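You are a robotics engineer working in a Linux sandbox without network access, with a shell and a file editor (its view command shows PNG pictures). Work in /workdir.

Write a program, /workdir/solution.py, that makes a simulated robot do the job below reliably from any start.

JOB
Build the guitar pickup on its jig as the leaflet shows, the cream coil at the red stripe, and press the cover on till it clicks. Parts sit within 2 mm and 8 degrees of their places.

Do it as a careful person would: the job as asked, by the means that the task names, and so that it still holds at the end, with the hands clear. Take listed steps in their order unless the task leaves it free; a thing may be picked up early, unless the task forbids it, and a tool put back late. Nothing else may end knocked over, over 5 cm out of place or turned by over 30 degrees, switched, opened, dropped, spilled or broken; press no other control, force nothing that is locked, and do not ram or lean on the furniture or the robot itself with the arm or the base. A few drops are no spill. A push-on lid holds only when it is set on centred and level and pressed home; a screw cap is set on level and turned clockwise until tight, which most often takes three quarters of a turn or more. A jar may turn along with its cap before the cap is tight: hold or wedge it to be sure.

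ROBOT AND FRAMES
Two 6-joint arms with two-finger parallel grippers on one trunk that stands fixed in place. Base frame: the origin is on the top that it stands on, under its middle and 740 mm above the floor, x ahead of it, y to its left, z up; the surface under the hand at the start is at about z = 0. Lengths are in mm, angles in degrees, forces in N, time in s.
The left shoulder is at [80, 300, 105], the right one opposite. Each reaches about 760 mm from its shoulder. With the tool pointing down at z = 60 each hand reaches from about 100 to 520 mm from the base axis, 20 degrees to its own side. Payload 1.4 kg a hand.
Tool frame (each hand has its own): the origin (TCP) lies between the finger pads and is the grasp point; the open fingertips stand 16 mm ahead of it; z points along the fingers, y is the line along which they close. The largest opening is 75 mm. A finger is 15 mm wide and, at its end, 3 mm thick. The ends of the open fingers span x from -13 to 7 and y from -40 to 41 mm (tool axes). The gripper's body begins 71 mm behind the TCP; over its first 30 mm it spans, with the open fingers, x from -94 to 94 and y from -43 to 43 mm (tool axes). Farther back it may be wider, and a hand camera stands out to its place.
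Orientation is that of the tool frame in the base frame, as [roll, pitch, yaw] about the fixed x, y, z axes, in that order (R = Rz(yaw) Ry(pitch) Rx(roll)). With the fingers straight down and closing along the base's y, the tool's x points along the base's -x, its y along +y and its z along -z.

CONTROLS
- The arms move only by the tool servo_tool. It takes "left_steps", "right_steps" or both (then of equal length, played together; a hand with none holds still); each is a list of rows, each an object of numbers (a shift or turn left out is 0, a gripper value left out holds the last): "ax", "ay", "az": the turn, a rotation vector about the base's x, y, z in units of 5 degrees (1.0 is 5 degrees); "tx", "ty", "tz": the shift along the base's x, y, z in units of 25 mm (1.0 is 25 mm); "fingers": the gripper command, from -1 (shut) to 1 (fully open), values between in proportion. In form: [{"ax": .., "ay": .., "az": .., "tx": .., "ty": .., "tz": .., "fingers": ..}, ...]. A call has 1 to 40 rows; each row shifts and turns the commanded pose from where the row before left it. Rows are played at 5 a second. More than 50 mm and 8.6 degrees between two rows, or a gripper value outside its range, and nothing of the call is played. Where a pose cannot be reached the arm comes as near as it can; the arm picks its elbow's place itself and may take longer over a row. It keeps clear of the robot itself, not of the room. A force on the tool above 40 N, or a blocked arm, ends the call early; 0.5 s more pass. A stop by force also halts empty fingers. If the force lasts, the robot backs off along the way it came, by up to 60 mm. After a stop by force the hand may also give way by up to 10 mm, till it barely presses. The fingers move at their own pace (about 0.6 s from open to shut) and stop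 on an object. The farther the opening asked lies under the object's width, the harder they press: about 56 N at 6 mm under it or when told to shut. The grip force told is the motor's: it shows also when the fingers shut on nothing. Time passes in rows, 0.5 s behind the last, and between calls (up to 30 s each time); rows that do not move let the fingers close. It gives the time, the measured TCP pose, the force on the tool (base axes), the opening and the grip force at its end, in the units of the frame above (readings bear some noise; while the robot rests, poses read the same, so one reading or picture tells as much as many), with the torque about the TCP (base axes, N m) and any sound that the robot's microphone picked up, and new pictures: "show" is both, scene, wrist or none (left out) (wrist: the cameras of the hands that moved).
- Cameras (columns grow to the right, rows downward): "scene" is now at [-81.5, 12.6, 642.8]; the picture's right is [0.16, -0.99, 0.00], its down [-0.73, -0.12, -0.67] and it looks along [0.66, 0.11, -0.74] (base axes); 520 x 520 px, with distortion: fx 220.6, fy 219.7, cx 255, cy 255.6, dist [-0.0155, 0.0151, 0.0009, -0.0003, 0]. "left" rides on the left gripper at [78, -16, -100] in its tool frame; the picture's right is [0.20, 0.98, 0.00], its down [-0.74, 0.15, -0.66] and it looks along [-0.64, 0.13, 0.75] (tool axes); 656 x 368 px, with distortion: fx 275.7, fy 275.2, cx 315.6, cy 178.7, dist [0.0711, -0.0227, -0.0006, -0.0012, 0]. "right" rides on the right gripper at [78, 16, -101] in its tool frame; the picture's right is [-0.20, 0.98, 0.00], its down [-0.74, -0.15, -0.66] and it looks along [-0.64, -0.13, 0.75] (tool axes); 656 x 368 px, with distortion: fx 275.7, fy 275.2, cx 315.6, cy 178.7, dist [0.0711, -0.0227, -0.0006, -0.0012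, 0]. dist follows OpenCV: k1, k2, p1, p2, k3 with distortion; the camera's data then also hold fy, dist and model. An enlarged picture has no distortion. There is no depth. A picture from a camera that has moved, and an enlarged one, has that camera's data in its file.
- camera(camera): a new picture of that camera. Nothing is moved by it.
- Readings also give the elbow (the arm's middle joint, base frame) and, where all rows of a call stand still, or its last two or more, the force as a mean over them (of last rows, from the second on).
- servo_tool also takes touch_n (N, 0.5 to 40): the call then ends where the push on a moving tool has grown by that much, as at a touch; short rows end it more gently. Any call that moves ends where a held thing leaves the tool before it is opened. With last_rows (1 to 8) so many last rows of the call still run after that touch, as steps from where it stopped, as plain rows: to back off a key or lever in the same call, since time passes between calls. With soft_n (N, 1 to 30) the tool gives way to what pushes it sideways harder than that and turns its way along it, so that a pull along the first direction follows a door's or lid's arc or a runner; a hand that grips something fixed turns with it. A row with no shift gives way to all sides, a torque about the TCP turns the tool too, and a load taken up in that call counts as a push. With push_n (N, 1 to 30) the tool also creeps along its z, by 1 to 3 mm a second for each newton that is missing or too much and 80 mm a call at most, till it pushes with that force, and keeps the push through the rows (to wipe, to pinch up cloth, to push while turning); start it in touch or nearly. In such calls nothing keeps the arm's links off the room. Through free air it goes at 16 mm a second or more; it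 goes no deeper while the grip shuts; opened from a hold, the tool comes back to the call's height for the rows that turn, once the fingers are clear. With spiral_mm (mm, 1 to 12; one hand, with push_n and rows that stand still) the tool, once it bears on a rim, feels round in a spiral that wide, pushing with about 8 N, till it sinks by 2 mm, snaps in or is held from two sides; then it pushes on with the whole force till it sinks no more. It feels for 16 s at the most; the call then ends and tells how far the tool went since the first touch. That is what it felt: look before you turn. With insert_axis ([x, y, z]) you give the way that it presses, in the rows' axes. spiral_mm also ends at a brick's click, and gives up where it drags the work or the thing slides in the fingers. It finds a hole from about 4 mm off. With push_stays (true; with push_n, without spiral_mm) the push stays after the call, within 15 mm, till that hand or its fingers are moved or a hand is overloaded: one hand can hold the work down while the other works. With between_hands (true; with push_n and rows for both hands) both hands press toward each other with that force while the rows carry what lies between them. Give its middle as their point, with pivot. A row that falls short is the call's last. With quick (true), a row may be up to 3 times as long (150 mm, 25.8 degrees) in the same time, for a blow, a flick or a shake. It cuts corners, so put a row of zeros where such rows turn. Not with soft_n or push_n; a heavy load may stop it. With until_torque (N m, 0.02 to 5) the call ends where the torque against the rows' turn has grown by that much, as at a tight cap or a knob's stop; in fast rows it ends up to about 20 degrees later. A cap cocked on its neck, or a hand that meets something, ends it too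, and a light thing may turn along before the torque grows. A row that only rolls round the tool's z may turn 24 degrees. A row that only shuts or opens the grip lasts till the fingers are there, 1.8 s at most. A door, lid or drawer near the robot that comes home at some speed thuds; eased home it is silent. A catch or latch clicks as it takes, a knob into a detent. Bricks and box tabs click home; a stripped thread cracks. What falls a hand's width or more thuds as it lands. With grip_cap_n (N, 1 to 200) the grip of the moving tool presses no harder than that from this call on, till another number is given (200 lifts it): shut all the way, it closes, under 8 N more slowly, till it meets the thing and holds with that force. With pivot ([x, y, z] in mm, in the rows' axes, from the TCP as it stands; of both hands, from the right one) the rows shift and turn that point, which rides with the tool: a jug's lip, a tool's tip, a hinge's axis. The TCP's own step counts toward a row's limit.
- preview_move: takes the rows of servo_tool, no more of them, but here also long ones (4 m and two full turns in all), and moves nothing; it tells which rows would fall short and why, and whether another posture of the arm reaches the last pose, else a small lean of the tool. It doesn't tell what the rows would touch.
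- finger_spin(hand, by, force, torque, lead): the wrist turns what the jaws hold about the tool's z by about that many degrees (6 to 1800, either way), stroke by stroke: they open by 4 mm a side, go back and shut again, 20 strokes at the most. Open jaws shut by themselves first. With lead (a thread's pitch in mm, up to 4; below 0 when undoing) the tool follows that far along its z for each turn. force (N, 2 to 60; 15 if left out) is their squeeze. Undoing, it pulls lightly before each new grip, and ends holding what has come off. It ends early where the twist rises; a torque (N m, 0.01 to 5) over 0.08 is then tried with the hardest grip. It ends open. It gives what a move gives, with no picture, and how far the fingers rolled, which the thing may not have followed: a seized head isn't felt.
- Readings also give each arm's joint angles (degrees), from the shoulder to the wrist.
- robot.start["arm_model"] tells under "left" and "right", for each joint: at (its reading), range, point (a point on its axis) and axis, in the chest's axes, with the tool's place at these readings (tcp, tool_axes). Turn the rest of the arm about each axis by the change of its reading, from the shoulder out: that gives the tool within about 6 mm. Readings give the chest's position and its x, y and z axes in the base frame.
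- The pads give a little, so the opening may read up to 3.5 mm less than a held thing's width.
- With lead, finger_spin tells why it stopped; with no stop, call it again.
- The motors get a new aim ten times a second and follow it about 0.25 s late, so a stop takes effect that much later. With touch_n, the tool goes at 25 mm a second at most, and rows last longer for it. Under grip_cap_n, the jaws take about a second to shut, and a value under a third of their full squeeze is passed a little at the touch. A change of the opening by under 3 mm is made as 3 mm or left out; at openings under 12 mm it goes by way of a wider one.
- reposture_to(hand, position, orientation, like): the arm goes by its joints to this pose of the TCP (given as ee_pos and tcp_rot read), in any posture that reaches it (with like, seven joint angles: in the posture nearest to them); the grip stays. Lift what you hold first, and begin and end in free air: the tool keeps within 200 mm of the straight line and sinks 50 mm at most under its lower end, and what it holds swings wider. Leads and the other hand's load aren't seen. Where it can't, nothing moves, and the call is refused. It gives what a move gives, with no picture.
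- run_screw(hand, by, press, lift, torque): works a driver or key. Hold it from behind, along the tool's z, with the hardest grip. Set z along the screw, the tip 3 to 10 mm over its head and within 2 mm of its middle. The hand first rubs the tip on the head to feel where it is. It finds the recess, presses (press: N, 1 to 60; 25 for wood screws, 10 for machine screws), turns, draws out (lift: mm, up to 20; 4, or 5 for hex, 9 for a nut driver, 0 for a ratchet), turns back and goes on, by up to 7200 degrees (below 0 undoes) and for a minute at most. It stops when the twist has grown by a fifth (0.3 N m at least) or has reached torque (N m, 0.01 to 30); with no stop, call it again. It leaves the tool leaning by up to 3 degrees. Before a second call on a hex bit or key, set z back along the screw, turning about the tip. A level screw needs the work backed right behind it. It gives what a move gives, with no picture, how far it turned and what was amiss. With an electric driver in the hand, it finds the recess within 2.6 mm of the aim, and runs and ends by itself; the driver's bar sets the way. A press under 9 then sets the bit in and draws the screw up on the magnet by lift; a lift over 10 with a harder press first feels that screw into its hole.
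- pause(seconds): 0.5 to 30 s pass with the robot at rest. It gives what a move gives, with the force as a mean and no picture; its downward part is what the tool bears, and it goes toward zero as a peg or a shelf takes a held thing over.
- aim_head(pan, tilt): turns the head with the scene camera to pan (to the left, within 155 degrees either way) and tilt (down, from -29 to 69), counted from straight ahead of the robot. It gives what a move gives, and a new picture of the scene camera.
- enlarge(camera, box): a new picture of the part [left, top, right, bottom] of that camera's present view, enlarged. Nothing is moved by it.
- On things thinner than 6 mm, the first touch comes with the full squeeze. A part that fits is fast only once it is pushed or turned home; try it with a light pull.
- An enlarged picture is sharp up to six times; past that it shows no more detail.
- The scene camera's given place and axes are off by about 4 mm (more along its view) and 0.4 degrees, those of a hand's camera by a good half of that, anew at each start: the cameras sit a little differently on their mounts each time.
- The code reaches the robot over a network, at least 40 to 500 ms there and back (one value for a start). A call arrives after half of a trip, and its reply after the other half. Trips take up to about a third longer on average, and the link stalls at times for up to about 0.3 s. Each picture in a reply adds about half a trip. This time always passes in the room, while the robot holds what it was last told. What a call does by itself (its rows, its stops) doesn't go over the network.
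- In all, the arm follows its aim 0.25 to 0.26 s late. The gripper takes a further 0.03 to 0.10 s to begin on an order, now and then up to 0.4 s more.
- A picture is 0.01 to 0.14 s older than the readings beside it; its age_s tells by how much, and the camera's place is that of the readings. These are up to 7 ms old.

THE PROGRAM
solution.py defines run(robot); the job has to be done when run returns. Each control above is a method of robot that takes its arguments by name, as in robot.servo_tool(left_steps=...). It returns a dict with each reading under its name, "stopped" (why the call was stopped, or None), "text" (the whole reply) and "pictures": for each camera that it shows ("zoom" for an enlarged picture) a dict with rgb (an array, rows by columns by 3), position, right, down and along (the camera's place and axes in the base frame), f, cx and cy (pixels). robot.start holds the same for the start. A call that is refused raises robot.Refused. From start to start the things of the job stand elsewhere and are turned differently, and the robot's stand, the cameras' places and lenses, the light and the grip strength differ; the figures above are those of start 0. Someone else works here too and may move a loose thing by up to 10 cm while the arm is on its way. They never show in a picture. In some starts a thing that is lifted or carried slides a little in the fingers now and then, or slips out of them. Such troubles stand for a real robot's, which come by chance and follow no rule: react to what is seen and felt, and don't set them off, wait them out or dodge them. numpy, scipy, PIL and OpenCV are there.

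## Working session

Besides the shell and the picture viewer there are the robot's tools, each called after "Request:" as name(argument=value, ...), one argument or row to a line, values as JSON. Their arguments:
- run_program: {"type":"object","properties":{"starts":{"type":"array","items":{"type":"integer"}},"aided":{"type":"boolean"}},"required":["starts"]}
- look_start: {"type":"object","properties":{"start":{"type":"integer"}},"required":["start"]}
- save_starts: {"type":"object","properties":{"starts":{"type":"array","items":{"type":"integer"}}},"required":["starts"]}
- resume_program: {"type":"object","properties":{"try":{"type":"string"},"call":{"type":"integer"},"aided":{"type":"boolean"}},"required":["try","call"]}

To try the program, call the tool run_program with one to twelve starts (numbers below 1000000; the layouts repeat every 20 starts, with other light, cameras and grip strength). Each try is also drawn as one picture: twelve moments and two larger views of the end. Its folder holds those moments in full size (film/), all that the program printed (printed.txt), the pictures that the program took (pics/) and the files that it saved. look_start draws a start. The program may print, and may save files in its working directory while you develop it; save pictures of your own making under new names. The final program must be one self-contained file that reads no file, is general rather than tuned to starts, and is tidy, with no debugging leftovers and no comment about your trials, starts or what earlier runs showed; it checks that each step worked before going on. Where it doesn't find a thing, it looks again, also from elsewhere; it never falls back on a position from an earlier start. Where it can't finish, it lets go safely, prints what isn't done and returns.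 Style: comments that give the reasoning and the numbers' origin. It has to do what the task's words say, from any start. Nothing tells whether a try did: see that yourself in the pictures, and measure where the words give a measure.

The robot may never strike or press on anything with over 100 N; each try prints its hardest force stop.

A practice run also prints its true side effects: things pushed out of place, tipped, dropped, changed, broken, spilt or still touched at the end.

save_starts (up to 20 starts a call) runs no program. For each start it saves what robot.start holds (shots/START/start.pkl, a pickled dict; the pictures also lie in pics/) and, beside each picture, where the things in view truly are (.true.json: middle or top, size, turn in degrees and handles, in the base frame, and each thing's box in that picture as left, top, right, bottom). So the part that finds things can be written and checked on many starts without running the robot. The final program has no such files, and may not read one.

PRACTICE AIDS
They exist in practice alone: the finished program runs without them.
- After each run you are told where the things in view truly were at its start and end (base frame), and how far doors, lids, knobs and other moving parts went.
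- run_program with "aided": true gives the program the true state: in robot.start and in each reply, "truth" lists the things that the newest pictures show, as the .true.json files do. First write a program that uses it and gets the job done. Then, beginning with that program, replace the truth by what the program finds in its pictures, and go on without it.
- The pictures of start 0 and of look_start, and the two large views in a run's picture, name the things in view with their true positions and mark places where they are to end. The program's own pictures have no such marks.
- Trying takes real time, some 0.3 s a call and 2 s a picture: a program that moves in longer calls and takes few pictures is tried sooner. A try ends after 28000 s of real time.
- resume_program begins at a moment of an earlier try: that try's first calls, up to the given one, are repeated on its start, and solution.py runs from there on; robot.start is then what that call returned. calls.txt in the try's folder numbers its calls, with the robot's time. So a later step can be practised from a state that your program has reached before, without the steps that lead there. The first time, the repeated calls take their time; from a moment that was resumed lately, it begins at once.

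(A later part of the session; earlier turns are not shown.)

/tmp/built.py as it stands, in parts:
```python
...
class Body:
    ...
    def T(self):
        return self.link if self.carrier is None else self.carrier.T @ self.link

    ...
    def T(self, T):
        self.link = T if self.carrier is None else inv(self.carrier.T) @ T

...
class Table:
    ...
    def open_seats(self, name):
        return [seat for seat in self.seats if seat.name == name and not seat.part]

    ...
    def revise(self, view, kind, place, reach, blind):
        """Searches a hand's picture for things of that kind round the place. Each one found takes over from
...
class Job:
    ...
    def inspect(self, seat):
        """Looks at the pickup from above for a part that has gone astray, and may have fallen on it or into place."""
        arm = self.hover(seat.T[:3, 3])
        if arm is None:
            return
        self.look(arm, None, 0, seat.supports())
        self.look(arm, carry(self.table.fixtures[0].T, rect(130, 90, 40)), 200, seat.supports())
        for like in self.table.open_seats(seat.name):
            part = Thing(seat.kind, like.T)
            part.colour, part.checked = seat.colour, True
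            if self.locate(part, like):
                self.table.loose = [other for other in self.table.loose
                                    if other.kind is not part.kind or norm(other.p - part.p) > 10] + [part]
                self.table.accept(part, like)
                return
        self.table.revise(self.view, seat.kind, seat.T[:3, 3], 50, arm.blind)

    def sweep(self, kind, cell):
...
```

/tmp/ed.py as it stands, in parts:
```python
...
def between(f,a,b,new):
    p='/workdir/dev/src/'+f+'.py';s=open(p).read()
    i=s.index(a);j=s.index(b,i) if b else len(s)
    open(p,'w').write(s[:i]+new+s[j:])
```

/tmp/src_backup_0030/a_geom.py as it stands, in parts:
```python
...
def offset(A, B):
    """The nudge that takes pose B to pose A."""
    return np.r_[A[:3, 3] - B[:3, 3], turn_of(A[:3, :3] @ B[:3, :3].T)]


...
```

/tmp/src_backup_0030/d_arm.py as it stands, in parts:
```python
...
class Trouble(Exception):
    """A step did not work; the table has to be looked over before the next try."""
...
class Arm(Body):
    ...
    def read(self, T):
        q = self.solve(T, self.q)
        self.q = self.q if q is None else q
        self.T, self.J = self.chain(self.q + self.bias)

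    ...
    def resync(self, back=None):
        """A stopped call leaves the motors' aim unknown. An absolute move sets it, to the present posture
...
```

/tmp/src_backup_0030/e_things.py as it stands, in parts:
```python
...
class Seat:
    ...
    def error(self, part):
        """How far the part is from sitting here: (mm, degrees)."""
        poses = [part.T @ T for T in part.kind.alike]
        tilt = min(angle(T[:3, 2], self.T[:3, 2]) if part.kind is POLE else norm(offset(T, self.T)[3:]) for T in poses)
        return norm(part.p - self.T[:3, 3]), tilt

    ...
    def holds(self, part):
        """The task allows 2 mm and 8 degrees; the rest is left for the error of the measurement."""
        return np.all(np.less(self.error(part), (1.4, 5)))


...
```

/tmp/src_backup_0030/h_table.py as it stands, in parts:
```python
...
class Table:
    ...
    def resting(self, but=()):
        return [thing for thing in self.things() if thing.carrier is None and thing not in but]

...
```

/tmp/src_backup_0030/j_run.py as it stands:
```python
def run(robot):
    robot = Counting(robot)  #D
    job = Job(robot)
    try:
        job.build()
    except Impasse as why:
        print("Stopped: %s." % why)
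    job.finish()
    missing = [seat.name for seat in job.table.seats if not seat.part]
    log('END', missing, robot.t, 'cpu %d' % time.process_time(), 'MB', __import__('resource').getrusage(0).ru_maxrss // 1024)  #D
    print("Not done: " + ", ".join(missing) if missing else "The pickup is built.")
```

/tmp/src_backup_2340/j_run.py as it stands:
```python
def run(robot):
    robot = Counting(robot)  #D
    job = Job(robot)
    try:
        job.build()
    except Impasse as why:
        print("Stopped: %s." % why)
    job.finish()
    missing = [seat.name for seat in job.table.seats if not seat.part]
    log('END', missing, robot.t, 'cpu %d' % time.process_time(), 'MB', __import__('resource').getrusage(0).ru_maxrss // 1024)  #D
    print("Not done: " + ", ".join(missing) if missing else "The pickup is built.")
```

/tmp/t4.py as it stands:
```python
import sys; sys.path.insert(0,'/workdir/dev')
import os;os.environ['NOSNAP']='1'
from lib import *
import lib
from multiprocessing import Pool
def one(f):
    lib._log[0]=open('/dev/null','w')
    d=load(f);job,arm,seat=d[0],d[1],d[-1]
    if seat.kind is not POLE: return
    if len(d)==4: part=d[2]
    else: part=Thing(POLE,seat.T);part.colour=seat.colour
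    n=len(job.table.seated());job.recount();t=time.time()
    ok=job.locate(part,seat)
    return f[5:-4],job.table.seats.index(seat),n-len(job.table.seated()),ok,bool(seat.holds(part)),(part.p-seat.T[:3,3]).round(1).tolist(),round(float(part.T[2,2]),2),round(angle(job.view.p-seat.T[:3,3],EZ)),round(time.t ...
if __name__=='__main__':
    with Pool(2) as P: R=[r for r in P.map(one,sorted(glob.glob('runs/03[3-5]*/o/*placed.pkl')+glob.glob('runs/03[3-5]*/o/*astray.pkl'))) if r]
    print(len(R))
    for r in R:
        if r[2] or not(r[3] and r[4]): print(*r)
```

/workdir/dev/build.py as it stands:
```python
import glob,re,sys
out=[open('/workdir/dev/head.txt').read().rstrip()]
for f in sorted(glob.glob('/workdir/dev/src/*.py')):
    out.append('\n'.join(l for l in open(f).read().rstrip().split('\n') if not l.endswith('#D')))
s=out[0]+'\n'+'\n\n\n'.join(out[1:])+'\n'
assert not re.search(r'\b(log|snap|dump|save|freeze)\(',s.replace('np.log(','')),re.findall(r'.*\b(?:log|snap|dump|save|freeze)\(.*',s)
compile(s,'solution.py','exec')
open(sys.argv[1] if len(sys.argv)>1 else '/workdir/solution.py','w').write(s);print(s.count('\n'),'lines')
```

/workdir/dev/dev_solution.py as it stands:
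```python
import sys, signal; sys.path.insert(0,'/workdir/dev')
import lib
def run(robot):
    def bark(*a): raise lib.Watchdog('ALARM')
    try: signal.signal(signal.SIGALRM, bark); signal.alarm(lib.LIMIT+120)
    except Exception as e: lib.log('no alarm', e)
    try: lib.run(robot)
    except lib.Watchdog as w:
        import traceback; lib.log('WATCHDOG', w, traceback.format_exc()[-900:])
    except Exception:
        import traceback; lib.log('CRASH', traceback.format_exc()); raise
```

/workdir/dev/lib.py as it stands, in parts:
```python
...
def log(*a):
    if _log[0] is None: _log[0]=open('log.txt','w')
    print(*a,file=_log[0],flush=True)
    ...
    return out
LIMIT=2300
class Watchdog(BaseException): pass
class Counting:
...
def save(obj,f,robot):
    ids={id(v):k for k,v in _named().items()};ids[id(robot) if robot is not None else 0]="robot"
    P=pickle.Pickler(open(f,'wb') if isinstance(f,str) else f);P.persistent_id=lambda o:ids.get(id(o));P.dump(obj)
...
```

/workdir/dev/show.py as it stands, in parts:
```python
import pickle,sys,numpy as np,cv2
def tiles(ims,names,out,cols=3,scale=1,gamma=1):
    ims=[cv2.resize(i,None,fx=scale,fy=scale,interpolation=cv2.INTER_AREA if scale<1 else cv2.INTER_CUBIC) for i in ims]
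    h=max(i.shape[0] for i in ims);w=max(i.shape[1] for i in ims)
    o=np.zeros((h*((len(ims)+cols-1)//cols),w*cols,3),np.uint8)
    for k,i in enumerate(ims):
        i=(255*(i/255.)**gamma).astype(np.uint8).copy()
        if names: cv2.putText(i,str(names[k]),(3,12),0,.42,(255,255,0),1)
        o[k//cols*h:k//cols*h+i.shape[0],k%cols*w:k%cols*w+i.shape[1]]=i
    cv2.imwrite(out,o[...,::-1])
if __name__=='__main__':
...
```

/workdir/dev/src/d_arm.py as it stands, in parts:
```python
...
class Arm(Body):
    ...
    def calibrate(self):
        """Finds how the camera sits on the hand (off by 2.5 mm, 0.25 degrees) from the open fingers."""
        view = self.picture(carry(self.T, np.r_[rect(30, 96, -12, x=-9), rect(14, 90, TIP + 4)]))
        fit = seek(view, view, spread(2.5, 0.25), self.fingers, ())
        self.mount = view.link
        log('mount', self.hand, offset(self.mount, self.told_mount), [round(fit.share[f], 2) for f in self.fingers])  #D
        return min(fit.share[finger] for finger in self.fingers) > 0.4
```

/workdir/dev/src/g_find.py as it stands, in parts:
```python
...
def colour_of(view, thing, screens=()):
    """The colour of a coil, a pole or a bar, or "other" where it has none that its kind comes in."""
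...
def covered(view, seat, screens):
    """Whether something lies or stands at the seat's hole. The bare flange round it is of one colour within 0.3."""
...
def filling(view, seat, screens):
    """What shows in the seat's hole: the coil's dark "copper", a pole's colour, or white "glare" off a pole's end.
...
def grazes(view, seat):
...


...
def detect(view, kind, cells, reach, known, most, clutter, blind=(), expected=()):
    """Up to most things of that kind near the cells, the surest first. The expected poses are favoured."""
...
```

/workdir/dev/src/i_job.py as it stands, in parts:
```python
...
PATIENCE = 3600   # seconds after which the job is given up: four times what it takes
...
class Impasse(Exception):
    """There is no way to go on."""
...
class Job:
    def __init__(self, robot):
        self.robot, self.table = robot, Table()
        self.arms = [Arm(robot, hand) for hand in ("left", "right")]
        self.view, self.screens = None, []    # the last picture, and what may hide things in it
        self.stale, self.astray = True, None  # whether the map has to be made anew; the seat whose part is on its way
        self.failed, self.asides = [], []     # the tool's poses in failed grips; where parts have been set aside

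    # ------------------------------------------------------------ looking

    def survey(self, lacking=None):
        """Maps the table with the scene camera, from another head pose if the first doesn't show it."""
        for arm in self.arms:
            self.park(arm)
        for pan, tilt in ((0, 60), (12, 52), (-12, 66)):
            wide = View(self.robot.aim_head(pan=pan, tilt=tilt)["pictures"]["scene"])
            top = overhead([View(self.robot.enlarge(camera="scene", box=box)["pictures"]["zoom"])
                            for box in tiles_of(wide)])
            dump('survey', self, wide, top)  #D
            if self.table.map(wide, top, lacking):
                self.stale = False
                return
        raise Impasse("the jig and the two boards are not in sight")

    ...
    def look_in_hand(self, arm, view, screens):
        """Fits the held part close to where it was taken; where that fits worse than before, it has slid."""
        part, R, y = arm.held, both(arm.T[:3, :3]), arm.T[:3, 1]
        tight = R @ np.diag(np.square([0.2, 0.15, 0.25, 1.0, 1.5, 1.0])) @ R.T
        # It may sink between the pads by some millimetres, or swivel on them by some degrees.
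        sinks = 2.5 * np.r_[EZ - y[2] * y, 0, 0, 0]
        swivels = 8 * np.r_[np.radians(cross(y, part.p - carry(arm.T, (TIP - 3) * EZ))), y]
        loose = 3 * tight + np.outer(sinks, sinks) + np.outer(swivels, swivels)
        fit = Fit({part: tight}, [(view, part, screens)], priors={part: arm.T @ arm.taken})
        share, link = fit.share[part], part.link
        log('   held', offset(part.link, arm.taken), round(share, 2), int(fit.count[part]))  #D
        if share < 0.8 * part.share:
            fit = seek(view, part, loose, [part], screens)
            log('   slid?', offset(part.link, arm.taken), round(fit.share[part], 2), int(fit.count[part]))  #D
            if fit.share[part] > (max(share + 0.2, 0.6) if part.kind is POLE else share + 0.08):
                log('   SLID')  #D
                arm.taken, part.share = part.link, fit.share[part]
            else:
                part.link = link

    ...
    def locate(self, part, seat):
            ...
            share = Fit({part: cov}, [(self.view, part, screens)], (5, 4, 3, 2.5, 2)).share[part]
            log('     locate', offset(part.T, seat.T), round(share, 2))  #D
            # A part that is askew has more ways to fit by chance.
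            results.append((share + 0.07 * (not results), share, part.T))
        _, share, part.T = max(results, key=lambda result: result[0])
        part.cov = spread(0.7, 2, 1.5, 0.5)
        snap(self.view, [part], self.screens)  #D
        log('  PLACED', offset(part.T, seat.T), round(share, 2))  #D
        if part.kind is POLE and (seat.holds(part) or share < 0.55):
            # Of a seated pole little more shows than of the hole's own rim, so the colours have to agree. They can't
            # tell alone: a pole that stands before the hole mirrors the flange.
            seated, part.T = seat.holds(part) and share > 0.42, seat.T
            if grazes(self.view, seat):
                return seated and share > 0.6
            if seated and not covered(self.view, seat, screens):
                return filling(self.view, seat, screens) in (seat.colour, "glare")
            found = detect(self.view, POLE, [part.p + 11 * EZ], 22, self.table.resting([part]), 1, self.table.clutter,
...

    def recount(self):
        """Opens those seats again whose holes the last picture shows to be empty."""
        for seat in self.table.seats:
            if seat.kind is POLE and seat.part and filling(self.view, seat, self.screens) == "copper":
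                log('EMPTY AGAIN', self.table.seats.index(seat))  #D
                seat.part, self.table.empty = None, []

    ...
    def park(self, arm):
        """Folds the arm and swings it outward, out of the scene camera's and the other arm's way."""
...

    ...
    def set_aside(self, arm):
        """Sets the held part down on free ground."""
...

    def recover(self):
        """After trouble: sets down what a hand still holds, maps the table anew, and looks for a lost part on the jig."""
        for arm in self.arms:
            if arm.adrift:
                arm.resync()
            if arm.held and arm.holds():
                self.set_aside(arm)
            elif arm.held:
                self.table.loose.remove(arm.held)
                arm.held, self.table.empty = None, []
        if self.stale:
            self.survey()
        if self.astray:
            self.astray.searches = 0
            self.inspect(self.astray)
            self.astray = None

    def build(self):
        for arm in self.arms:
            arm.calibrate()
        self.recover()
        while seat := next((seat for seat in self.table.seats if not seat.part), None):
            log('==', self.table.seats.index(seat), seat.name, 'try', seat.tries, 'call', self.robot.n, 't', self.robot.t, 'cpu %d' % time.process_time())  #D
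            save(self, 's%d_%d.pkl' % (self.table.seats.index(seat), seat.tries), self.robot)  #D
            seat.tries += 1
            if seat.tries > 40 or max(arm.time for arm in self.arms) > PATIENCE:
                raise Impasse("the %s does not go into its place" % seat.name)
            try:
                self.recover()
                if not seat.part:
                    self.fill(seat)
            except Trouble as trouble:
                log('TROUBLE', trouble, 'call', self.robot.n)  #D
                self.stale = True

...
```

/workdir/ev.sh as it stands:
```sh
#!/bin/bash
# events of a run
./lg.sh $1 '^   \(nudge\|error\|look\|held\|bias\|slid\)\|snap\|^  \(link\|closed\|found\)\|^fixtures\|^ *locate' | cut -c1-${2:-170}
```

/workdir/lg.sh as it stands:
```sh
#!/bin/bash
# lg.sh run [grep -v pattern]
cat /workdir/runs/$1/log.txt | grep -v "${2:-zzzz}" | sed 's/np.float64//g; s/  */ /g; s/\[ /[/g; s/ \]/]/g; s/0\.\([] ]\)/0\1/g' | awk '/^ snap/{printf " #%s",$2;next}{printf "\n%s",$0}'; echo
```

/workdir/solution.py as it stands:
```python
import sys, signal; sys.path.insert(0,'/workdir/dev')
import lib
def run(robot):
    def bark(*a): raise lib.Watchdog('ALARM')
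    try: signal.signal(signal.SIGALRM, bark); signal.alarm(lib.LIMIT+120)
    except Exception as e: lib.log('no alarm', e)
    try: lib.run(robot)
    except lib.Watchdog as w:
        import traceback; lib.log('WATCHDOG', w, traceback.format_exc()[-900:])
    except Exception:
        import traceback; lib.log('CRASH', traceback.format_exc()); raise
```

```bash
cd /workdir; cat > /tmp/e2.py <<'E'
import sys; sys.path.insert(0,'/workdir/dev'); from ed import *
between('i_job','''        if part.kind is POLE and (seat.holds(part) or share < 0.55):''','''    def recount(self):''','''        if part.kind is not POLE or share > 0.55 and not seat.holds(part):
            return share > 0.5 and seat.colour in (None, colour_of(self.view, part, screens))
        # Of a seated pole little more shows than of the hole's own rim, so the colours have to agree. They can't
        # tell alone: a pole that stands before the hole mirrors the flange.
        seated, part.T = seat.holds(part) and share > 0.42, seat.T
        if grazes(self.view, seat):
            return seated and share > 0.6
        if not seated or covered(self.view, seat, screens):
            for found in detect(self.view, POLE, [part.p + 11 * EZ], 22, self.table.resting([part]), 1,
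                                self.table.clutter, self.view.carrier.blind):
                log('  COVERED', found.p - part.p, found.T[2, 2], found.sure, found.colour)  #D
                if not seat.holds(found) and seat.error(found)[0] < 25:
                    part.T = found.T
                    return True
        return seated and filling(self.view, seat, screens) in (seat.colour, "glare")

''')
sub('i_job','''        if share < 0.8 * part.share:
''','''        if share < 0.8 * max(part.share, 0.7 * (part.kind is POLE)):   # a pole may have been half hidden when taken
''')
sub('i_job','''        raise Impasse("the jig and the two boards are not in sight")''','''        raise Trouble("the jig and the two boards are not in sight")''')
sub('i_job','''        self.failed, self.asides = [], []     # the tool's poses in failed grips; where parts have been set aside
''','''        self.failed, self.asides = [], []     # the tool's poses in failed grips; where parts have been set aside
        # A picture that makes no sense can upset the arithmetic; like any trouble, that calls for another try.
        self.mishaps = Trouble, robot.Refused, ValueError, LookupError, cv2.error
''')
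s=open('/workdir/dev/src/i_job.py').read()
k=s.index('    def build(self):')
s=s[:k]+'''    def attempt(self, step, *arguments):
        """Takes the step, and tells whether it went without trouble."""
        try:
            step(*arguments)
        except self.mishaps as trouble:
            log('TROUBLE', trouble, 'call', self.robot.n, '' if isinstance(trouble, Trouble) else 'CRASH ' + __import__('traceback').format_exc())  #D
            print("Trouble: %s." % trouble)
            self.stale = True
            return False
        return True

    def build(self):
        for arm in self.arms:
            self.attempt(arm.calibrate)
        if not any(self.attempt(self.survey) for _ in range(3)):
            raise Impasse("the table can't be mapped")
        while seat := next((seat for seat in self.table.seats if not seat.part), None):
            log('==', self.table.seats.index(seat), seat.name, 'try', seat.tries, 'call', self.robot.n, 't', self.robot.t, 'cpu %d' % time.process_time())  #D
            save(self, 's%d_%d.pkl' % (self.table.seats.index(seat), seat.tries), self.robot)  #D
            seat.tries += 1
            if seat.tries > 40 or max(arm.time for arm in self.arms) > PATIENCE:
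                raise Impasse("the %s does not go into its place" % seat.name)
            if self.stale or self.astray:
                self.attempt(self.recover)
            else:
                self.attempt(self.fill, seat)

    def withdraw(self, arm):
        """Sets down what the hand still holds, and folds the arm away."""
        self.free(arm)
        self.park(arm)

    def finish(self):
        for arm in self.arms:
            if not any(self.attempt(self.withdraw, arm) for _ in range(3)):
                print("The %s arm can't be folded away." % arm.hand)
'''
open('/workdir/dev/src/i_job.py','w').write(s)
between('i_job','''    def recover(self):''','''        if self.stale:
            self.survey()''','''    def free(self, arm):
        """Gets the arm in hand again after a stop, and sets down what it still holds."""
        if arm.adrift:
            arm.resync()
        if arm.held and arm.holds():
            self.set_aside(arm)
        elif arm.held:
            self.table.loose.remove(arm.held)
            arm.held, self.table.empty = None, []

    def recover(self):
        """After trouble: frees the hands, maps the table anew, and looks for a lost part on the jig."""
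        for arm in self.arms:
            self.free(arm)
''')
sub('d_arm','''        self.mount = view.link
        log('mount', self.hand, offset(self.mount, self.told_mount), [round(fit.share[f], 2) for f in self.fingers])  #D
        return min(fit.share[finger] for finger in self.fingers) > 0.4''','''        log('mount', self.hand, offset(view.link, self.told_mount), [round(fit.share[f], 2) for f in self.fingers])  #D
        if min(fit.share[finger] for finger in self.fingers) < 0.3:
            raise Trouble("the %s camera does not show its fingers" % self.hand)
        self.mount = view.link''')
open('/workdir/dev/src/j_run.py','w').write('''def run(robot):
    robot = Counting(robot)  #D
    job, report = Job(robot), "The pickup is built."
    try:
        job.build()
    except Impasse as why:
        missing = [seat.name for seat in job.table.seats if not seat.part] or ["everything"]
        report = "Stopped, for %s. Not done: %s." % (why, ", ".join(missing))
    job.finish()
    log('END', report, robot.t, 'cpu %d' % time.process_time(), 'MB', __import__('resource').getrusage(0).ru_maxrss // 1024)  #D
    print(report)
''')
E
python3 /tmp/e2.py; python3 /tmp/t4.py; grep -h "^mount" runs/03*/log.txt | sed 's/.*\] \[//; s/np.float64//g' | tr -d '()[],' | tr ' ' '\n' | sort -n | head -5 | tr '\n' ' '; grep -n "def recover" -A22 dev/src/i_job.py
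```

```text
224
033_start17/o/177_placed 11 0 True False [4.9, 5.2, 10.4] 0.0 23 0.5
033_start6/o/135_placed 8 0 False True [0.0, 0.0, 0.0] 1.0 76 0.1
033_start6/o/139_astray 8 0 True False [1.7, 1.6, 17.0] 1.0 29 0.5
034_start5/o/251_placed 16 0 True False [5.5, 4.8, 10.3] -0.0 31 0.9
034_start5/o/267_placed 16 0 False True [0.0, 0.0, 0.0] 1.0 81 0.1
034_start5/o/271_astray 16 0 False True [0.0, 0.0, 0.0] 1.0 29 0.1
034_start6/o/221_placed 12 0 False True [0.0, 0.0, 0.0] 1.0 22 0.1
034_start6/o/225_astray 12 0 False True [0.0, 0.0, 0.0] 1.0 29 0.1
034_start9/o/212_placed 14 0 True False [-5.5, 1.9, 10.6] -0.0 29 0.5
035_start11/o/196_placed 11 0 True False [-0.3, -4.3, 17.0] 1.0 23 0.5
035_start11/o/210_placed 12 1 True True [0.0, 0.0, 0.0] 1.0 32 0.1
035_start11/o/238_placed 14 1 True True [0.0, 0.0, 0.0] 1.0 31 0.1
035_start11/o/290_placed 15 1 True True [0.0, 0.0, 0.0] 1.0 14 0.1
035_start11/o/294_astray 15 1 True True [0.0, 0.0, 0.0] 1.0 30 0.1
035_start11/o/327_placed 16 1 True True [0.0, 0.0, 0.0] 1.0 12 0.1
035_start11/o/331_astray 16 1 True True [0.0, 0.0, 0.0] 1.0 29 0.1
035_start13/o/222_placed 13 0 True False [4.9, -4.9, 10.3] -0.0 30 0.7
035_start14/o/296_astray 11 0 False True [0.0, 0.0, 0.0] 1.0 29 0.1
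0.49 0.52 0.52 0.52 0.52 637:    def recover(self):
638-        """After trouble: frees the hands, maps the table anew, and looks for a lost part on the jig."""
639-        for arm in self.arms:
640-            self.free(arm)
641-        if self.stale:
642-            self.survey()
643-        if self.astray:
644-            self.astray.searches = 0
645-            self.inspect(self.astray)
646-            self.astray = None
647-
648-    def attempt(self, step, *arguments):
649-        """Takes the step, and tells whether it went without trouble."""
650-        try:
651-            step(*arguments)
652-        except self.mishaps as trouble:
653-            log('TROUBLE', trouble, 'call', self.robot.n, '' if isinstance(trouble, Trouble) else 'CRASH ' + __import__('traceback').format_exc())  #D
654-            print("Trouble: %s." % trouble)
655-            self.stale = True
656-            return False
657-        return True
658-
659-    def build(self):
```

```bash
cd /workdir; cat > /tmp/e3.py <<'E'
import sys; sys.path.insert(0,'/workdir/dev'); from ed import *
sub('i_job','''        self.table.revise(self.view, seat.kind, seat.T[:3, 3], 50, arm.blind)
''','''        if self.table.open_seats(seat.name):
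            self.table.revise(self.view, seat.kind, seat.T[:3, 3], 50, arm.blind)
''')
sub('i_job','seat.tries > 40','seat.tries > 60')
E
python3 /tmp/e3.py; sed -i 's/^LIMIT=2300/LIMIT=2600/' dev/lib.py; python3 dev/build.py /tmp/built.py; cp dev/dev_solution.py solution.py
```

```text
2478 lines
```

Request:
run_program(
  starts=[25,31,26,39,23,37],
)

```text
start 25: the program ran to its end; ended at 925 s after 645 calls; force stops 0; side effects: none; picture: runs/036_start25/film.png
truly, at the start (base frame, mm): pickup baseplate middle [300.0, 125.0, 29.0], turned -90.0 degrees; bar magnet middle [300.0, 40.0, 23.0], turned -90.0 degrees; maple spacer middle [250.0, 40.0, 23.0], turned -90.0 degrees; maple spacer middle [205.0, 40.0, 23.0], turned -90.0 degrees; cream coil bobbin middle [208.0, 105.0, 18.0], turned 151.0 degrees; black coil bobbin middle [351.0, 134.0, 6.0], turned 86.0 degrees; gold pole piece middle [270.0, -406.0, 21.0], turned -101.0 degrees; gold pole piece middle [295.0, -416.0, 21.0], turned -95.0 degrees; open pickup cover middle [312.0, -360.0, 22.0], turned 80.0 degrees; yellow scrap tray middle [215.0, -632.0, 13.0], turned -90.0 degrees; red harness lead middle [399.0, 300.0, 2.0]; red harness lead middle [399.0, 230.0, 2.0]; red mini plug middle [324.0, 282.0, 5.0], turned 90.0 degrees; red mini plug middle [324.0, 318.0, 5.0], turned 90.0 degrees; red harness lead middle [399.0, 370.0, 2.0]; red mini plug middle [324.0, 248.0, 5.0], turned 90.0 degrees
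truly, at the end (base frame, mm): pickup baseplate middle [250.0, -120.0, 33.0], turned -90.0 degrees; cream coil bobbin middle [241.0, -121.0, 45.0], turned 90.0 degrees; black coil bobbin middle [259.0, -121.0, 45.0], turned 90.0 degrees; silver pole piece middle [241.0, -105.0, 42.0], turned 132.0 degrees; silver pole piece middle [241.0, -116.0, 42.0], turned 123.0 degrees; silver pole piece middle [241.0, -95.0, 42.0], turned -137.0 degrees; silver pole piece middle [241.0, -145.0, 42.0], turned -107.0 degrees; silver pole piece middle [241.0, -125.0, 42.0], turned -45.0 degrees; silver pole piece middle [241.0, -135.0, 42.0], turned 78.0 degrees; gold pole piece middle [259.0, -145.0, 42.0], turned 166.0 degrees; gold pole piece middle [259.0, -106.0, 42.0], turned 156.0 degrees; gold pole piece middle [259.0, -136.0, 42.0], turned 28.0 degrees; gold pole piece middle [259.0, -115.0, 42.0], turned -16.0 degrees; gold pole piece middle [259.0, -96.0, 42.0], turned -14.0 degrees; gold pole piece middle [259.0, -125.0, 42.0], turned -15.0 degrees; open pickup cover middle [250.0, -120.0, 42.0], turned -90.0 degrees
The pickup is built.

start 31: the program ran to its end; ended at 1214 s after 799 calls; force stops 0; side effects: none; picture: runs/036_start31/film.png
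truly, at the start (base frame, mm): pickup baseplate middle [353.0, 223.0, 29.0], turned -83.0 degrees; bar magnet middle [363.0, 139.0, 23.0], turned -83.0 degrees; maple spacer middle [313.0, 133.0, 23.0], turned -83.0 degrees; maple spacer middle [269.0, 128.0, 23.0], turned -83.0 degrees; cream coil bobbin middle [257.0, 276.0, 15.0], turned 106.0 degrees; black coil bobbin middle [302.0, 279.0, 16.0], turned 98.0 degrees; silver pole piece middle [393.0, -189.0, 9.0], turned -73.0 degrees; silver pole piece middle [363.0, -329.0, 9.0], turned -38.0 degrees; gold pole piece middle [400.0, -287.0, 2.0], turned -90.0 degrees; gold pole piece middle [400.0, -263.0, 2.0], turned -90.0 degrees; open pickup cover middle [353.0, -225.0, 22.0], turned -90.0 degrees; red mini plug middle [374.0, 312.0, 5.0], turned 90.0 degrees; red mini plug middle [374.0, 348.0, 5.0], turned 90.0 degrees; red harness lead middle [449.0, 330.0, 2.0]; blue mini plug middle [374.0, -352.0, 5.0], turned 90.0 degrees; red mini plug middle [374.0, 382.0, 5.0], turned 90.0 degrees
truly, at the end (base frame, mm): pickup baseplate middle [300.0, -20.0, 33.0], turned -90.0 degrees; cream coil bobbin middle [291.0, -20.0, 45.0], turned 90.0 degrees; black coil bobbin middle [308.0, -20.0, 45.0], turned 90.0 degrees; open pickup cover middle [353.0, -225.0, 22.0], turned -90.0 degrees; yellow scrap tray middle [265.0, -532.0, 13.0], turned -90.0 degrees; yellow mini plug middle [374.0, 522.0, 5.0], turned 90.0 degrees; red mini plug middle [374.0, 488.0, 5.0], turned 90.0 degrees; yellow mini plug middle [374.0, 558.0, 5.0], turned 90.0 degrees; red mini plug middle [374.0, 452.0, 5.0], turned 90.0 degrees; red mini plug middle [374.0, 418.0, 5.0], turned 90.0 degrees; blue mini plug middle [374.0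, -528.0, 5.0], turned 90.0 degrees; red mini plug middle [374.0, 382.0, 5.0], turned 90.0 degrees; blue mini plug middle [374.0, -492.0, 5.0], turned 90.0 degrees; blue mini plug middle [374.0, -458.0, 5.0], turned 90.0 degrees; blue mini plug middle [374.0, -422.0, 5.0], turned 90.0 degrees; red mini plug middle [374.0, 348.0, 5.0], turned 90.0 degrees
Trouble: the part is not to be seen in its place.

start 26: the program ran to its end; ended at 1406 s after 828 calls; force stops 0; side effects: none; picture: runs/036_start26/film.png
truly, at the start (base frame, mm): pickup baseplate middle [350.0, 125.0, 29.0], turned -90.0 degrees; bar magnet middle [350.0, 40.0, 23.0], turned -90.0 degrees; maple spacer middle [300.0, 40.0, 23.0], turned -90.0 degrees; maple spacer middle [255.0, 40.0, 23.0], turned -90.0 degrees; cream coil bobbin middle [204.0, 115.0, 6.0], turned -72.0 degrees; black coil bobbin middle [297.0, 125.0, 18.0], turned -90.0 degrees; silver pole piece middle [397.0, -365.0, 9.0], turned 5.0 degrees; silver pole piece middle [394.0, -233.0, 9.0], turned -163.0 degrees; silver pole piece middle [378.0, -264.0, 21.0], turned -61.0 degrees; silver pole piece middle [364.0, -220.0, 2.0], turned 0.0 degrees; gold pole piece middle [322.0, -424.0, 9.0], turned 62.0 degrees; gold pole piece middle [345.0, -381.0, 21.0], turned -141.0 degrees; open pickup cover middle [334.0, -314.0, 22.0], turned 76.0 degrees; red mini plug middle [374.0, 282.0, 5.0], turned 90.0 degrees; red mini plug middle [374.0, 318.0, 5.0], turned 90.0 degrees; red mini plug middle [374.0, 248.0, 5.0], turned 90.0 degrees
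truly, at the end (base frame, mm): pickup baseplate middle [392.0, -121.0, 14.0], turned -83.0 degrees; bar magnet middle [362.0, -124.0, 3.0], turned -92.0 degrees; maple spacer middle [314.0, -120.0, 35.0], turned -90.0 degrees; maple spacer middle [346.0, -115.0, 2.0], turned -85.0 degrees; cream coil bobbin middle [204.0, 115.0, 6.0], turned -72.0 degrees; black coil bobbin middle [297.0, 125.0, 18.0], turned -90.0 degrees; open pickup cover middle [334.0, -314.0, 22.0], turned 76.0 degrees; yellow scrap tray middle [265.0, -632.0, 13.0], turned -90.0 degrees; yellow mini plug middle [374.0, 458.0, 5.0], turned 90.0 degrees; blue mini plug middle [374.0, -522.0, 5.0], turned 90.0 degrees; blue mini plug middle [374.0, -558.0, 5.0], turned 90.0 degrees; blue mini plug middle [374.0, -488.0, 5.0], turned 90.0 degrees; blue mini plug middle [374.0, -592.0, 5.0], turned 90.0 degrees; pole piece board middle [305.0, -325.0, 10.0], turned -90.0 degrees; blue mini plug middle [374.0, -452.0, 5.0], turned 90.0 degrees; yellow mini plug middle [374.0, 422.0, 5.0], turned 90.0 degrees
Trouble: the part is not to be seen in its place.
Trouble: the part does not go in.
Trouble: the part does not go in.
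Trouble: the fingers do not come down round the part.
Trouble: the fingers do not come down round the part.
Stopped, for no spacer is to be found. Not done: spacer, cream coil, black coil, silver pole, silver pole, silver pole, silver pole, silver pole, silver pole, gold pole, gold pole, gold pole, gold pole, gold pole, gold pole, cover.

start 39: the program ran to its end; ended at 1066 s after 713 calls; force stops 0; side effects: none; picture: runs/036_start39/film.png
truly, at the start (base frame, mm): pickup baseplate middle [350.0, 125.0, 29.0], turned -90.0 degrees; bar magnet middle [350.0, 40.0, 23.0], turned -90.0 degrees; maple spacer middle [300.0, 40.0, 23.0], turned -90.0 degrees; maple spacer middle [255.0, 40.0, 23.0], turned -90.0 degrees; cream coil bobbin middle [224.0, 146.0, 18.0], turned -124.0 degrees; black coil bobbin middle [414.0, 100.0, 9.0], turned -99.0 degrees; silver pole piece middle [377.0, -244.0, 21.0], turned 124.0 degrees; silver pole piece middle [343.0, -313.0, 21.0], turned -139.0 degrees; gold pole piece middle [348.0, -239.0, 21.0], turned 152.0 degrees; gold pole piece middle [379.0, -273.0, 21.0], turned -131.0 degrees; gold pole piece middle [366.0, -304.0, 21.0], turned 21.0 degrees; gold pole piece middle [399.0, -244.0, 9.0], turned 77.0 degrees; open pickup cover middle [352.0, -404.0, 22.0], turned -39.0 degrees; red mini plug middle [374.0, 282.0, 5.0], turned 90.0 degrees; red mini plug middle [374.0, 318.0, 5.0], turned 90.0 degrees; red mini plug middle [374.0, 248.0, 5.0], turned 90.0 degrees
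truly, at the end (base frame, mm): pickup baseplate middle [300.0, -121.0, 33.0], turned -90.0 degrees; cream coil bobbin middle [291.0, -121.0, 45.0], turned -90.0 degrees; black coil bobbin middle [309.0, -121.0, 45.0], turned -90.0 degrees; silver pole piece middle [291.0, -116.0, 42.0], turned -173.0 degrees; silver pole piece middle [291.0, -145.0, 42.0], turned 135.0 degrees; silver pole piece middle [291.0, -106.0, 42.0], turned 46.0 degrees; silver pole piece middle [291.0, -126.0, 42.0], turned 5.0 degrees; silver pole piece middle [291.0, -96.0, 42.0], turned -97.0 degrees; silver pole piece middle [291.0, -136.0, 42.0], turned -128.0 degrees; gold pole piece middle [309.0, -146.0, 42.0], turned 91.0 degrees; gold pole piece middle [309.0, -136.0, 42.0], turned 35.0 degrees; gold pole piece middle [309.0, -96.0, 42.0], turned -178.0 degrees; gold pole piece middle [309.0, -106.0, 42.0], turned -91.0 degrees; gold pole piece middle [309.0, -116.0, 42.0], turned 46.0 degrees; gold pole piece middle [309.0, -126.0, 42.0], turned 90.0 degrees; open pickup cover middle [300.0, -121.0, 42.0], turned 90.0 degrees
The pickup is built.

start 23: the program ran to its end; ended at 803 s after 604 calls; force stops 0; side effects: none; picture: runs/036_start23/film.png
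truly, at the start (base frame, mm): pickup baseplate middle [350.0, 175.0, 29.0], turned -90.0 degrees; bar magnet middle [350.0, 90.0, 23.0], turned -90.0 degrees; maple spacer middle [300.0, 90.0, 23.0], turned -90.0 degrees; maple spacer middle [255.0, 90.0, 23.0], turned -90.0 degrees; cream coil bobbin middle [388.0, 22.0, 6.0], turned 17.0 degrees; black coil bobbin middle [196.0, 125.0, 9.0], turned 87.0 degrees; silver pole piece middle [381.0, -259.0, 21.0], turned 45.0 degrees; silver pole piece middle [357.0, -183.0, 21.0], turned -71.0 degrees; gold pole piece middle [394.0, -236.0, 9.0], turned -152.0 degrees; gold pole piece middle [347.0, -265.0, 21.0], turned -52.0 degrees; open pickup cover middle [363.0, -340.0, 22.0], turned 25.0 degrees; red mini plug middle [374.0, 298.0, 5.0], turned 90.0 degrees; red mini plug middle [374.0, 262.0, 5.0], turned 90.0 degrees; red mini plug middle [374.0, 332.0, 5.0], turned 90.0 degrees; red harness lead middle [449.0, 280.0, 2.0]; red mini plug middle [374.0, 368.0, 5.0], turned 90.0 degrees
truly, at the end (base frame, mm): pickup baseplate middle [300.0, -71.0, 33.0], turned -90.0 degrees; cream coil bobbin middle [291.0, -71.0, 45.0], turned -91.0 degrees; black coil bobbin middle [309.0, -71.0, 45.0], turned -90.0 degrees; silver pole piece middle [291.0, -86.0, 42.0], turned 89.0 degrees; silver pole piece middle [291.0, -56.0, 42.0], turned -41.0 degrees; silver pole piece middle [291.0, -76.0, 42.0], turned -149.0 degrees; silver pole piece middle [291.0, -66.0, 42.0], turned 115.0 degrees; silver pole piece middle [291.0, -95.0, 42.0], turned 120.0 degrees; silver pole piece middle [291.0, -46.0, 42.0], turned -65.0 degrees; gold pole piece middle [309.0, -66.0, 42.0], turned 171.0 degrees; gold pole piece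 middle [309.0, -85.0, 42.0], turned -168.0 degrees; gold pole piece middle [309.0, -56.0, 42.0], turned -120.0 degrees; gold pole piece middle [309.0, -46.0, 42.0], turned -6.0 degrees; gold pole piece middle [309.0, -96.0, 42.0], turned 128.0 degrees; gold pole piece middle [309.0, -76.0, 42.0], turned -97.0 degrees; open pickup cover middle [300.0, -71.0, 42.0], turned 89.0 degrees
The pickup is built.

start 37: the program ran to its end; ended at 1109 s after 738 calls; force stops 0; side effects: none; picture: runs/036_start37/film.png
truly, at the start (base frame, mm): pickup baseplate middle [300.0, 175.0, 29.0], turned -90.0 degrees; bar magnet middle [300.0, 90.0, 23.0], turned -90.0 degrees; maple spacer middle [250.0, 90.0, 23.0], turned -90.0 degrees; maple spacer middle [205.0, 90.0, 23.0], turned -90.0 degrees; cream coil bobbin middle [229.0, 177.0, 18.0], turned -21.0 degrees; black coil bobbin middle [150.0, 180.0, 9.0], turned -83.0 degrees; silver pole piece middle [343.0, -334.0, 9.0], turned 114.0 degrees; silver pole piece middle [341.0, -376.0, 9.0], turned -168.0 degrees; gold pole piece middle [344.0, -304.0, 9.0], turned 70.0 degrees; gold pole piece middle [350.0, -235.0, 9.0], turned 22.0 degrees; open pickup cover middle [303.0, -275.0, 22.0], turned -90.0 degrees; red harness lead middle [399.0, 280.0, 2.0]; red harness lead middle [399.0, 350.0, 2.0]; red mini plug middle [324.0, 298.0, 5.0], turned 90.0 degrees; red mini plug middle [324.0, 262.0, 5.0], turned 90.0 degrees; red mini plug middle [324.0, 332.0, 5.0], turned 90.0 degrees
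truly, at the end (base frame, mm): pickup baseplate middle [250.0, -71.0, 33.0], turned -90.0 degrees; cream coil bobbin middle [241.0, -71.0, 45.0], turned -90.0 degrees; black coil bobbin middle [259.0, -71.0, 45.0], turned -90.0 degrees; silver pole piece middle [241.0, -96.0, 42.0], turned 153.0 degrees; silver pole piece middle [241.0, -45.0, 42.0], turned -122.0 degrees; silver pole piece middle [241.0, -76.0, 42.0], turned 91.0 degrees; silver pole piece middle [241.0, -85.0, 42.0], turned -93.0 degrees; silver pole piece middle [241.0, -66.0, 42.0], turned 125.0 degrees; silver pole piece middle [241.0, -56.0, 42.0], turned -18.0 degrees; gold pole piece middle [259.0, -46.0, 42.0], turned 117.0 degrees; gold pole piece middle [259.0, -96.0, 42.0], turned 143.0 degrees; gold pole piece middle [259.0, -86.0, 42.0], turned -24.0 degrees; gold pole piece middle [259.0, -66.0, 42.0], turned -39.0 degrees; gold pole piece middle [259.0, -76.0, 42.0], turned 50.0 degrees; gold pole piece middle [259.0, -56.0, 42.0], turned -76.0 degrees; open pickup cover middle [250.0, -71.0, 42.0], turned -90.0 degrees
Trouble: the part does not go in.
Trouble: stopped in row 6 (right hand): the held thing left the tool; the commanded pose is now the measured one.
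The pickup is built.
```

```bash
cd /workdir; ./ev.sh 036_start31 170 | grep -v "filling\|revised" | tail -75
```

```text
 POOR jig 0.34/21 coil_board 0.23/69 bobbin 0.25/302 baseplate 0.14/96
NOT IN
NOT IN
 POOR jig 0.41/27 coil_board 0.33/63 bobbin 0.84/305 baseplate 0.50/121
 POOR jig 0.22/57 coil_board 0.50/63 bobbin 0.84/299 baseplate 0.64/117
 PLACED [-0.01 0.03 -0.02 -0.14 -0.08 -0] 0.86
== 10 silver pole try 0 call 350 t 515.1 cpu 57
grip pole [360.15 -328.63 9.] [0 0 1.] True right cost 0.0 4.76 11.76 tool [0.87 0.5 0 0 0 -1.]
 PLACED [0 -0.02 -0.12 0.09 0.02 0] 0.49
== 11 silver pole try 0 call 415 t 599.6 cpu 65
grip pole [390.54 -188.79 9.] [-0 0 1.] True right cost 0.6 4.76 11.76 tool [0 1. -0 0.14 0 -0.99]
 PLACED [0.06 -0.09 0 0.3 0.2 0] 0.63
== 12 gold pole try 0 call 446 t 644.8 cpu 70
grip pole [307.62 -168.36 21.] [0 -0 1.] True right cost 0.0 4.76 11.76 tool [-0.5 0.87 -0 0 -0 -1.]
 PLACED [0.04 -0.04 0.18 0.13 0.13 -0] 0.72
== 13 gold pole try 0 call 469 t 678.0 cpu 74
grip pole [339.83 -160.56 21.01] [-0 -0 1.] True right cost 0.0 4.76 11.76 tool [-0.5 0.87 0 -0 -0 -1.]
 PLACED [0.05 -0.06 0.13 0.2 0.18 -0] 0.73
== 14 gold pole try 0 call 511 t 726.0 cpu 80
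grip pole [218.32 -280.15 21.] [-0 -0 1.] True right cost 0.0 4.76 11.76 tool [0.5 0.87 -0 -0 -0 -1.]
 POOR pole_board 0.38/407 cover 0.64/264
 PLACED [0.04 -0.07 -0.01 0.23 0.11 0] 0.73
== 15 gold pole try 0 call 546 t 777.9 cpu 84
NO GRIP; inspecting [196.21 -251.25 2.38]
== 15 gold pole try 1 call 549 t 787.1 cpu 91
grip pole [196.2 -251.68 2.37] [0 1. -0] False right cost 2.2 4.76 11.76 tool [-0.23 0.97 -0 -0.27 -0.06 -0.96]
ASIDE [220 -20 2.68] [0 1. 0]
== 15 gold pole try 2 call 583 t 854.4 cpu 102
NO GRIP; inspecting [220.47 -21.82 2.38]
== 15 gold pole try 3 call 586 t 868.6 cpu 113
grip pole [219.32 -20.52 2.38] [0 1. -0] True right cost 4.8 4.76 11.76 tool [0.12 0.99 -0 0.64 -0.07 -0.77]
 POOR jig 0.31/126 pole_board 0.31/156 coil_board 0.37/111 bobbin 0.30/161 baseplate 0.07/60 bobbin 0.25/154
 PLACED [0.03 -0 -0.09 0.02 0.12 -0] 0.92
TROUBLE the part is not to be seen in its place call 635 
== 15 gold pole try 4 call 635 t 939.7 cpu 125
MAP co 0.67 pog0.58 pog0.56 pog0.39 pog0.38
 PLACED [0.02 -0.02 0.23 0.04 0.07 0] 0.62
== 16 gold pole try 0 call 651 t 962.6 cpu 130
NO GRIP; inspecting [397.3 -286.81 2.38]
== 16 gold pole try 1 call 654 t 971.2 cpu 135
grip pole [396.37 -263.67 2.38] [0 1. 0] False right cost 0.0 4.76 11.76 tool [0.02 1. -0 0 -0 -1.]
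ASIDE [220 -20 2.68] [0 1. 0]
== 16 gold pole try 2 call 689 t 1029.6 cpu 144
NO GRIP; inspecting [221.99 -18.41 2.38]
== 16 gold pole try 3 call 692 t 1043.5 cpu 155
grip pole [222.73 -16.89 2.39] [0 1. -0] True right cost 4.8 4.76 11.76 tool [-0.68 0.73 0 0.47 0.44 -0.77]
 PLACED [-0.01 -0.02 -0.02 0.09 -0.03 -0] 0.91
== 17 gold pole try 0 call 735 t 1114.0 cpu 168
MAP co 0.68 pog0.58 pog0.39 pog0.37
== 17 gold pole try 1 call 748 t 1123.3 cpu 172
NO GRIP; inspecting [397.28 -286.86 2.38]
== 17 gold pole try 2 call 751 t 1137.9 cpu 174
grip pole [396.22 -287.52 2.38] [-0 1. -0] False right cost 0.0 4.76 11.76 tool [-0.02 1. 0 -0 -0 -1.]
ASIDE [220 -20 2.68] [0 1. 0]
== 17 gold pole try 3 call 791 t 1202.6 cpu 182
WATCHDOG WATCHDOG 799 calls 2600 s le "/workdir/dev/src/j_run.py", line 5, in run
 job.build()
 ~~~~~~~~~^^
 File "/workdir/dev/src/i_job.py", line 672, in build
 self.attempt(self.recover)
 ~~~~~~~~~~~~^^^^^^^^^^^^^^
 File "/workdir/dev/src/i_job.py", line 652, in attempt
 step(*arguments)
 ~~~~^^^^^^^^^^^^
 File "/workdir/dev/src/i_job.py", line 643, in recover
 self.survey()
 ~~~~~~~~~~~^^
 File "/workdir/dev/src/i_job.py", line 94, in survey
 top = overhead([View(self.robot.enlarge(camera="scene", box=box)["pictures"]["zoom"])
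 ~~~~~~~~~~~~~~~~~~^^^^^^^^^^^^^^^^^^^^^^^^^
 File "/workdir/dev/lib.py", line 51, in f
 if s.n>1800 or time.time()-s.t0>LIMIT: raise Watchdog('WATCHDOG %d calls %d s'%(s.n,time.time()-s.t0))
 ^^^^^^^^^^^^^^^^^^^^^^^^^^^^^^^^^^^^^^^^^^^^^^^^^^^^^^^^^^^^^^^
lib.Watchdog: WATCHDOG 799 calls 2600 s
```

```bash
cd /workdir; ./ev.sh 036_start26 170 | grep -v "filling\|revised" | head -70
```

```text
mount left [-2.41 0.29 3.09 -0.11 -0.01 0.08] [(0.55), (0.61)]
mount right [-1.83 0.34 2.19 0.19 -0.13 -0.14] [(0.56), (0.58)]
MAP ba 0.66 mag0.80 spw0.73 spw0.72 boc0.77 bob0.74 co 0.82 pog0.79 pos0.65 pog0.64 pog0.63 pog0.63 pos0.62 pos0.59 pos0.58 pog0.56 pos0.56 pos0.51 pog0.48 pos0.43
== 0 baseplate try 0 call 15 t 10.8 cpu 15
grip baseplate [348.72 130.57 28.86] [-0 0 1.] True left cost 0.6 36.0 43.0 tool [1. 0 0 0 -0.14 -0.99]
 PLACED [0.25 0.26 0.02 -0.03 0.03 0.36] 0.74
== 1 magnet try 0 call 67 t 93.0 cpu 19
grip magnet [348.8 45.37 22.91] [0 0 1.] True right cost 0.6 12.3 19.3 tool [-1. -0 -0 0 0.14 -0.99]
 PLACED [-0.07 -0.17 -0.04 -0.03 0.06 -0.27] 0.91
== 2 spacer try 0 call 94 t 135.8 cpu 21
grip spacer [253.83 44.94 22.93] [0 0 1.] True right cost 0.0 4.0 11.0 tool [-1. -0 -0 0 -0 -1.]
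 SLID
 PLACED [0.33 0.48 0.88 -0.38 18.21 3.36] 0.37
TROUBLE the part is not to be seen in its place call 134 
== 2 spacer try 1 call 134 t 177.9 cpu 24
MAP spw0.68 boc0.77 bob0.72 co 0.82 pog0.79 pos0.65 pog0.65 pog0.64 pos0.63 pog0.62 pos0.59 pos0.57 pos0.56 pog0.55 pos0.50 pog0.48 pos0.42
 PLACED [-0.11 -1.08 0.79 -1.75 19.79 1.78] 0.6
 PLACED [-0.7 0.78 0.57 1.33 -18.45 0.14] 0.57
== 2 spacer try 2 call 149 t 197.2 cpu 30
grip spacer [284.93 -114.07 36.71] [-0.02 0.32 0.95] True right cost 0.7 4.0 11.0 tool [-0.95 -0 -0.32 0.32 0.02 -0.95]
== 2 spacer try 3 call 152 t 201.9 cpu 32
grip spacer [298.93 45.19 22.94] [-0 0 1.] True right cost 0.0 4.0 11.0 tool [-1. -0 -0 0 0 -1.]
NOT IN
NOT IN
NOT IN
NOT IN
TROUBLE the part does not go in call 231 
== 2 spacer try 4 call 231 t 290.5 cpu 36
ASIDE [210 -110 3.22] [0 0 1.]
MAP spw0.87 boc0.77 bob0.72 co 0.83 pog0.79 pos0.66 pog0.65 pog0.65 pos0.64 pog0.63 pos0.59 pos0.57 pos0.56 pog0.56 pos0.51 pog0.50 pos0.43
 PLACED [0.32 0.22 0.09 0.35 0.01 -1.13] 0.43
 PLACED [-1.29 -0.19 3.25 3.17 6.97 1.07] 0.5
== 2 spacer try 5 call 259 t 335.8 cpu 49
grip spacer [283.9 -115. 39.38] [-0.06 -0.12 0.99] True right cost 0.8 4.0 8.0 tool [-0.99 -0.03 0.12 -0.12 0.05 -0.99]
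== 2 spacer try 6 call 262 t 340.3 cpu 50
grip spacer [210.5 -108.15 2.93] [0 -0 1.] True right cost 0.0 4.0 11.0 tool [-1. -0.02 -0 0 0 -1.]
NOT IN
NOT IN
NOT IN
NOT IN
TROUBLE the part does not go in call 310 
== 2 spacer try 7 call 310 t 398.6 cpu 54
ASIDE [210 -110 3.22] [0 0 1.]
MAP spw0.87 spw0.46 bob0.72 boc0.63 co 0.83 pog0.79 pos0.66 pog0.65 pog0.64 pos0.63 pog0.62 pos0.58 pos0.57 pos0.56 pog0.55 pog0.50 pos0.50 pos0.43
 PLACED [0.91 0.12 0.19 0.32 0.05 -1.12] 0.41
 PLACED [-0.77 0.55 0.45 1.05 -18.64 0.08] 0.59
== 2 spacer try 8 call 333 t 439.3 cpu 66
grip spacer [284.83 -114.47 36.6] [-0.02 0.32 0.95] True right cost 0.7 4.0 11.0 tool [-0.95 -0 -0.32 0.32 0.02 -0.95]
== 2 spacer try 9 call 336 t 444.1 cpu 68
grip spacer [208.75 -111.84 2.93] [0 0 1.] True right cost 0.0 4.0 11.0 tool [-0.72 0.7 -0 0 -0 -1.]
NOT IN
 PLACED [-0.48 -0.67 -0.12 0.35 -0.03 -0.34] 0.79
== 3 spacer try 0 call 369 t 490.2 cpu 70
NO GRIP; inspecting [198.04 125.35 2.]
== 3 spacer try 1 call 374 t 503.9 cpu 72
SEARCH 0 45
MAP spw0.67 boc0.78 bob0.72 co 0.83 pog0.79 pos0.66 pog0.65 pog0.63 pos0.63 pog0.62 pos0.59 pos0.56 pog0.56 pos0.55 pog0.50 pos0.50 pos0.43
grip spacer [368.63 -116.46 2.01] [0 1. -0] False right cost 0.5 5.85 12.85 tool [-0.99 0.12 0 -0 0 -1.]
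REPLAN
== 3 spacer try 2 call 389 t 529.8 cpu 84
grip spacer [345.54 -109.21 1.99] [0 1. 0] False right cost 4.0 56.0 63.0 tool [-0.09 1. 0 0 0 -1.]
AGAIN
AGAIN
AGAIN
TROUBLE the fingers do not come down round the part call 445 
== 3 spacer try 3 call 445 t 603.0 cpu 87
MAP spw0.53 boc0.78 bob0.73 co 0.83 pog0.79 pos0.66 pog0.65 pog0.64 pos0.63 pog0.60 pos0.59 pos0.57 pos0.56 pog0.55 pos0.50 pog0.50 pos0.43
== 3 spacer try 4 call 457 t 610.5 cpu 99
grip spacer [345.81 -109.55 2.02] [0 1. 0] False right cost 4.0 56.0 63.0 tool [-0.09 1. 0 0 0 -1.]
```

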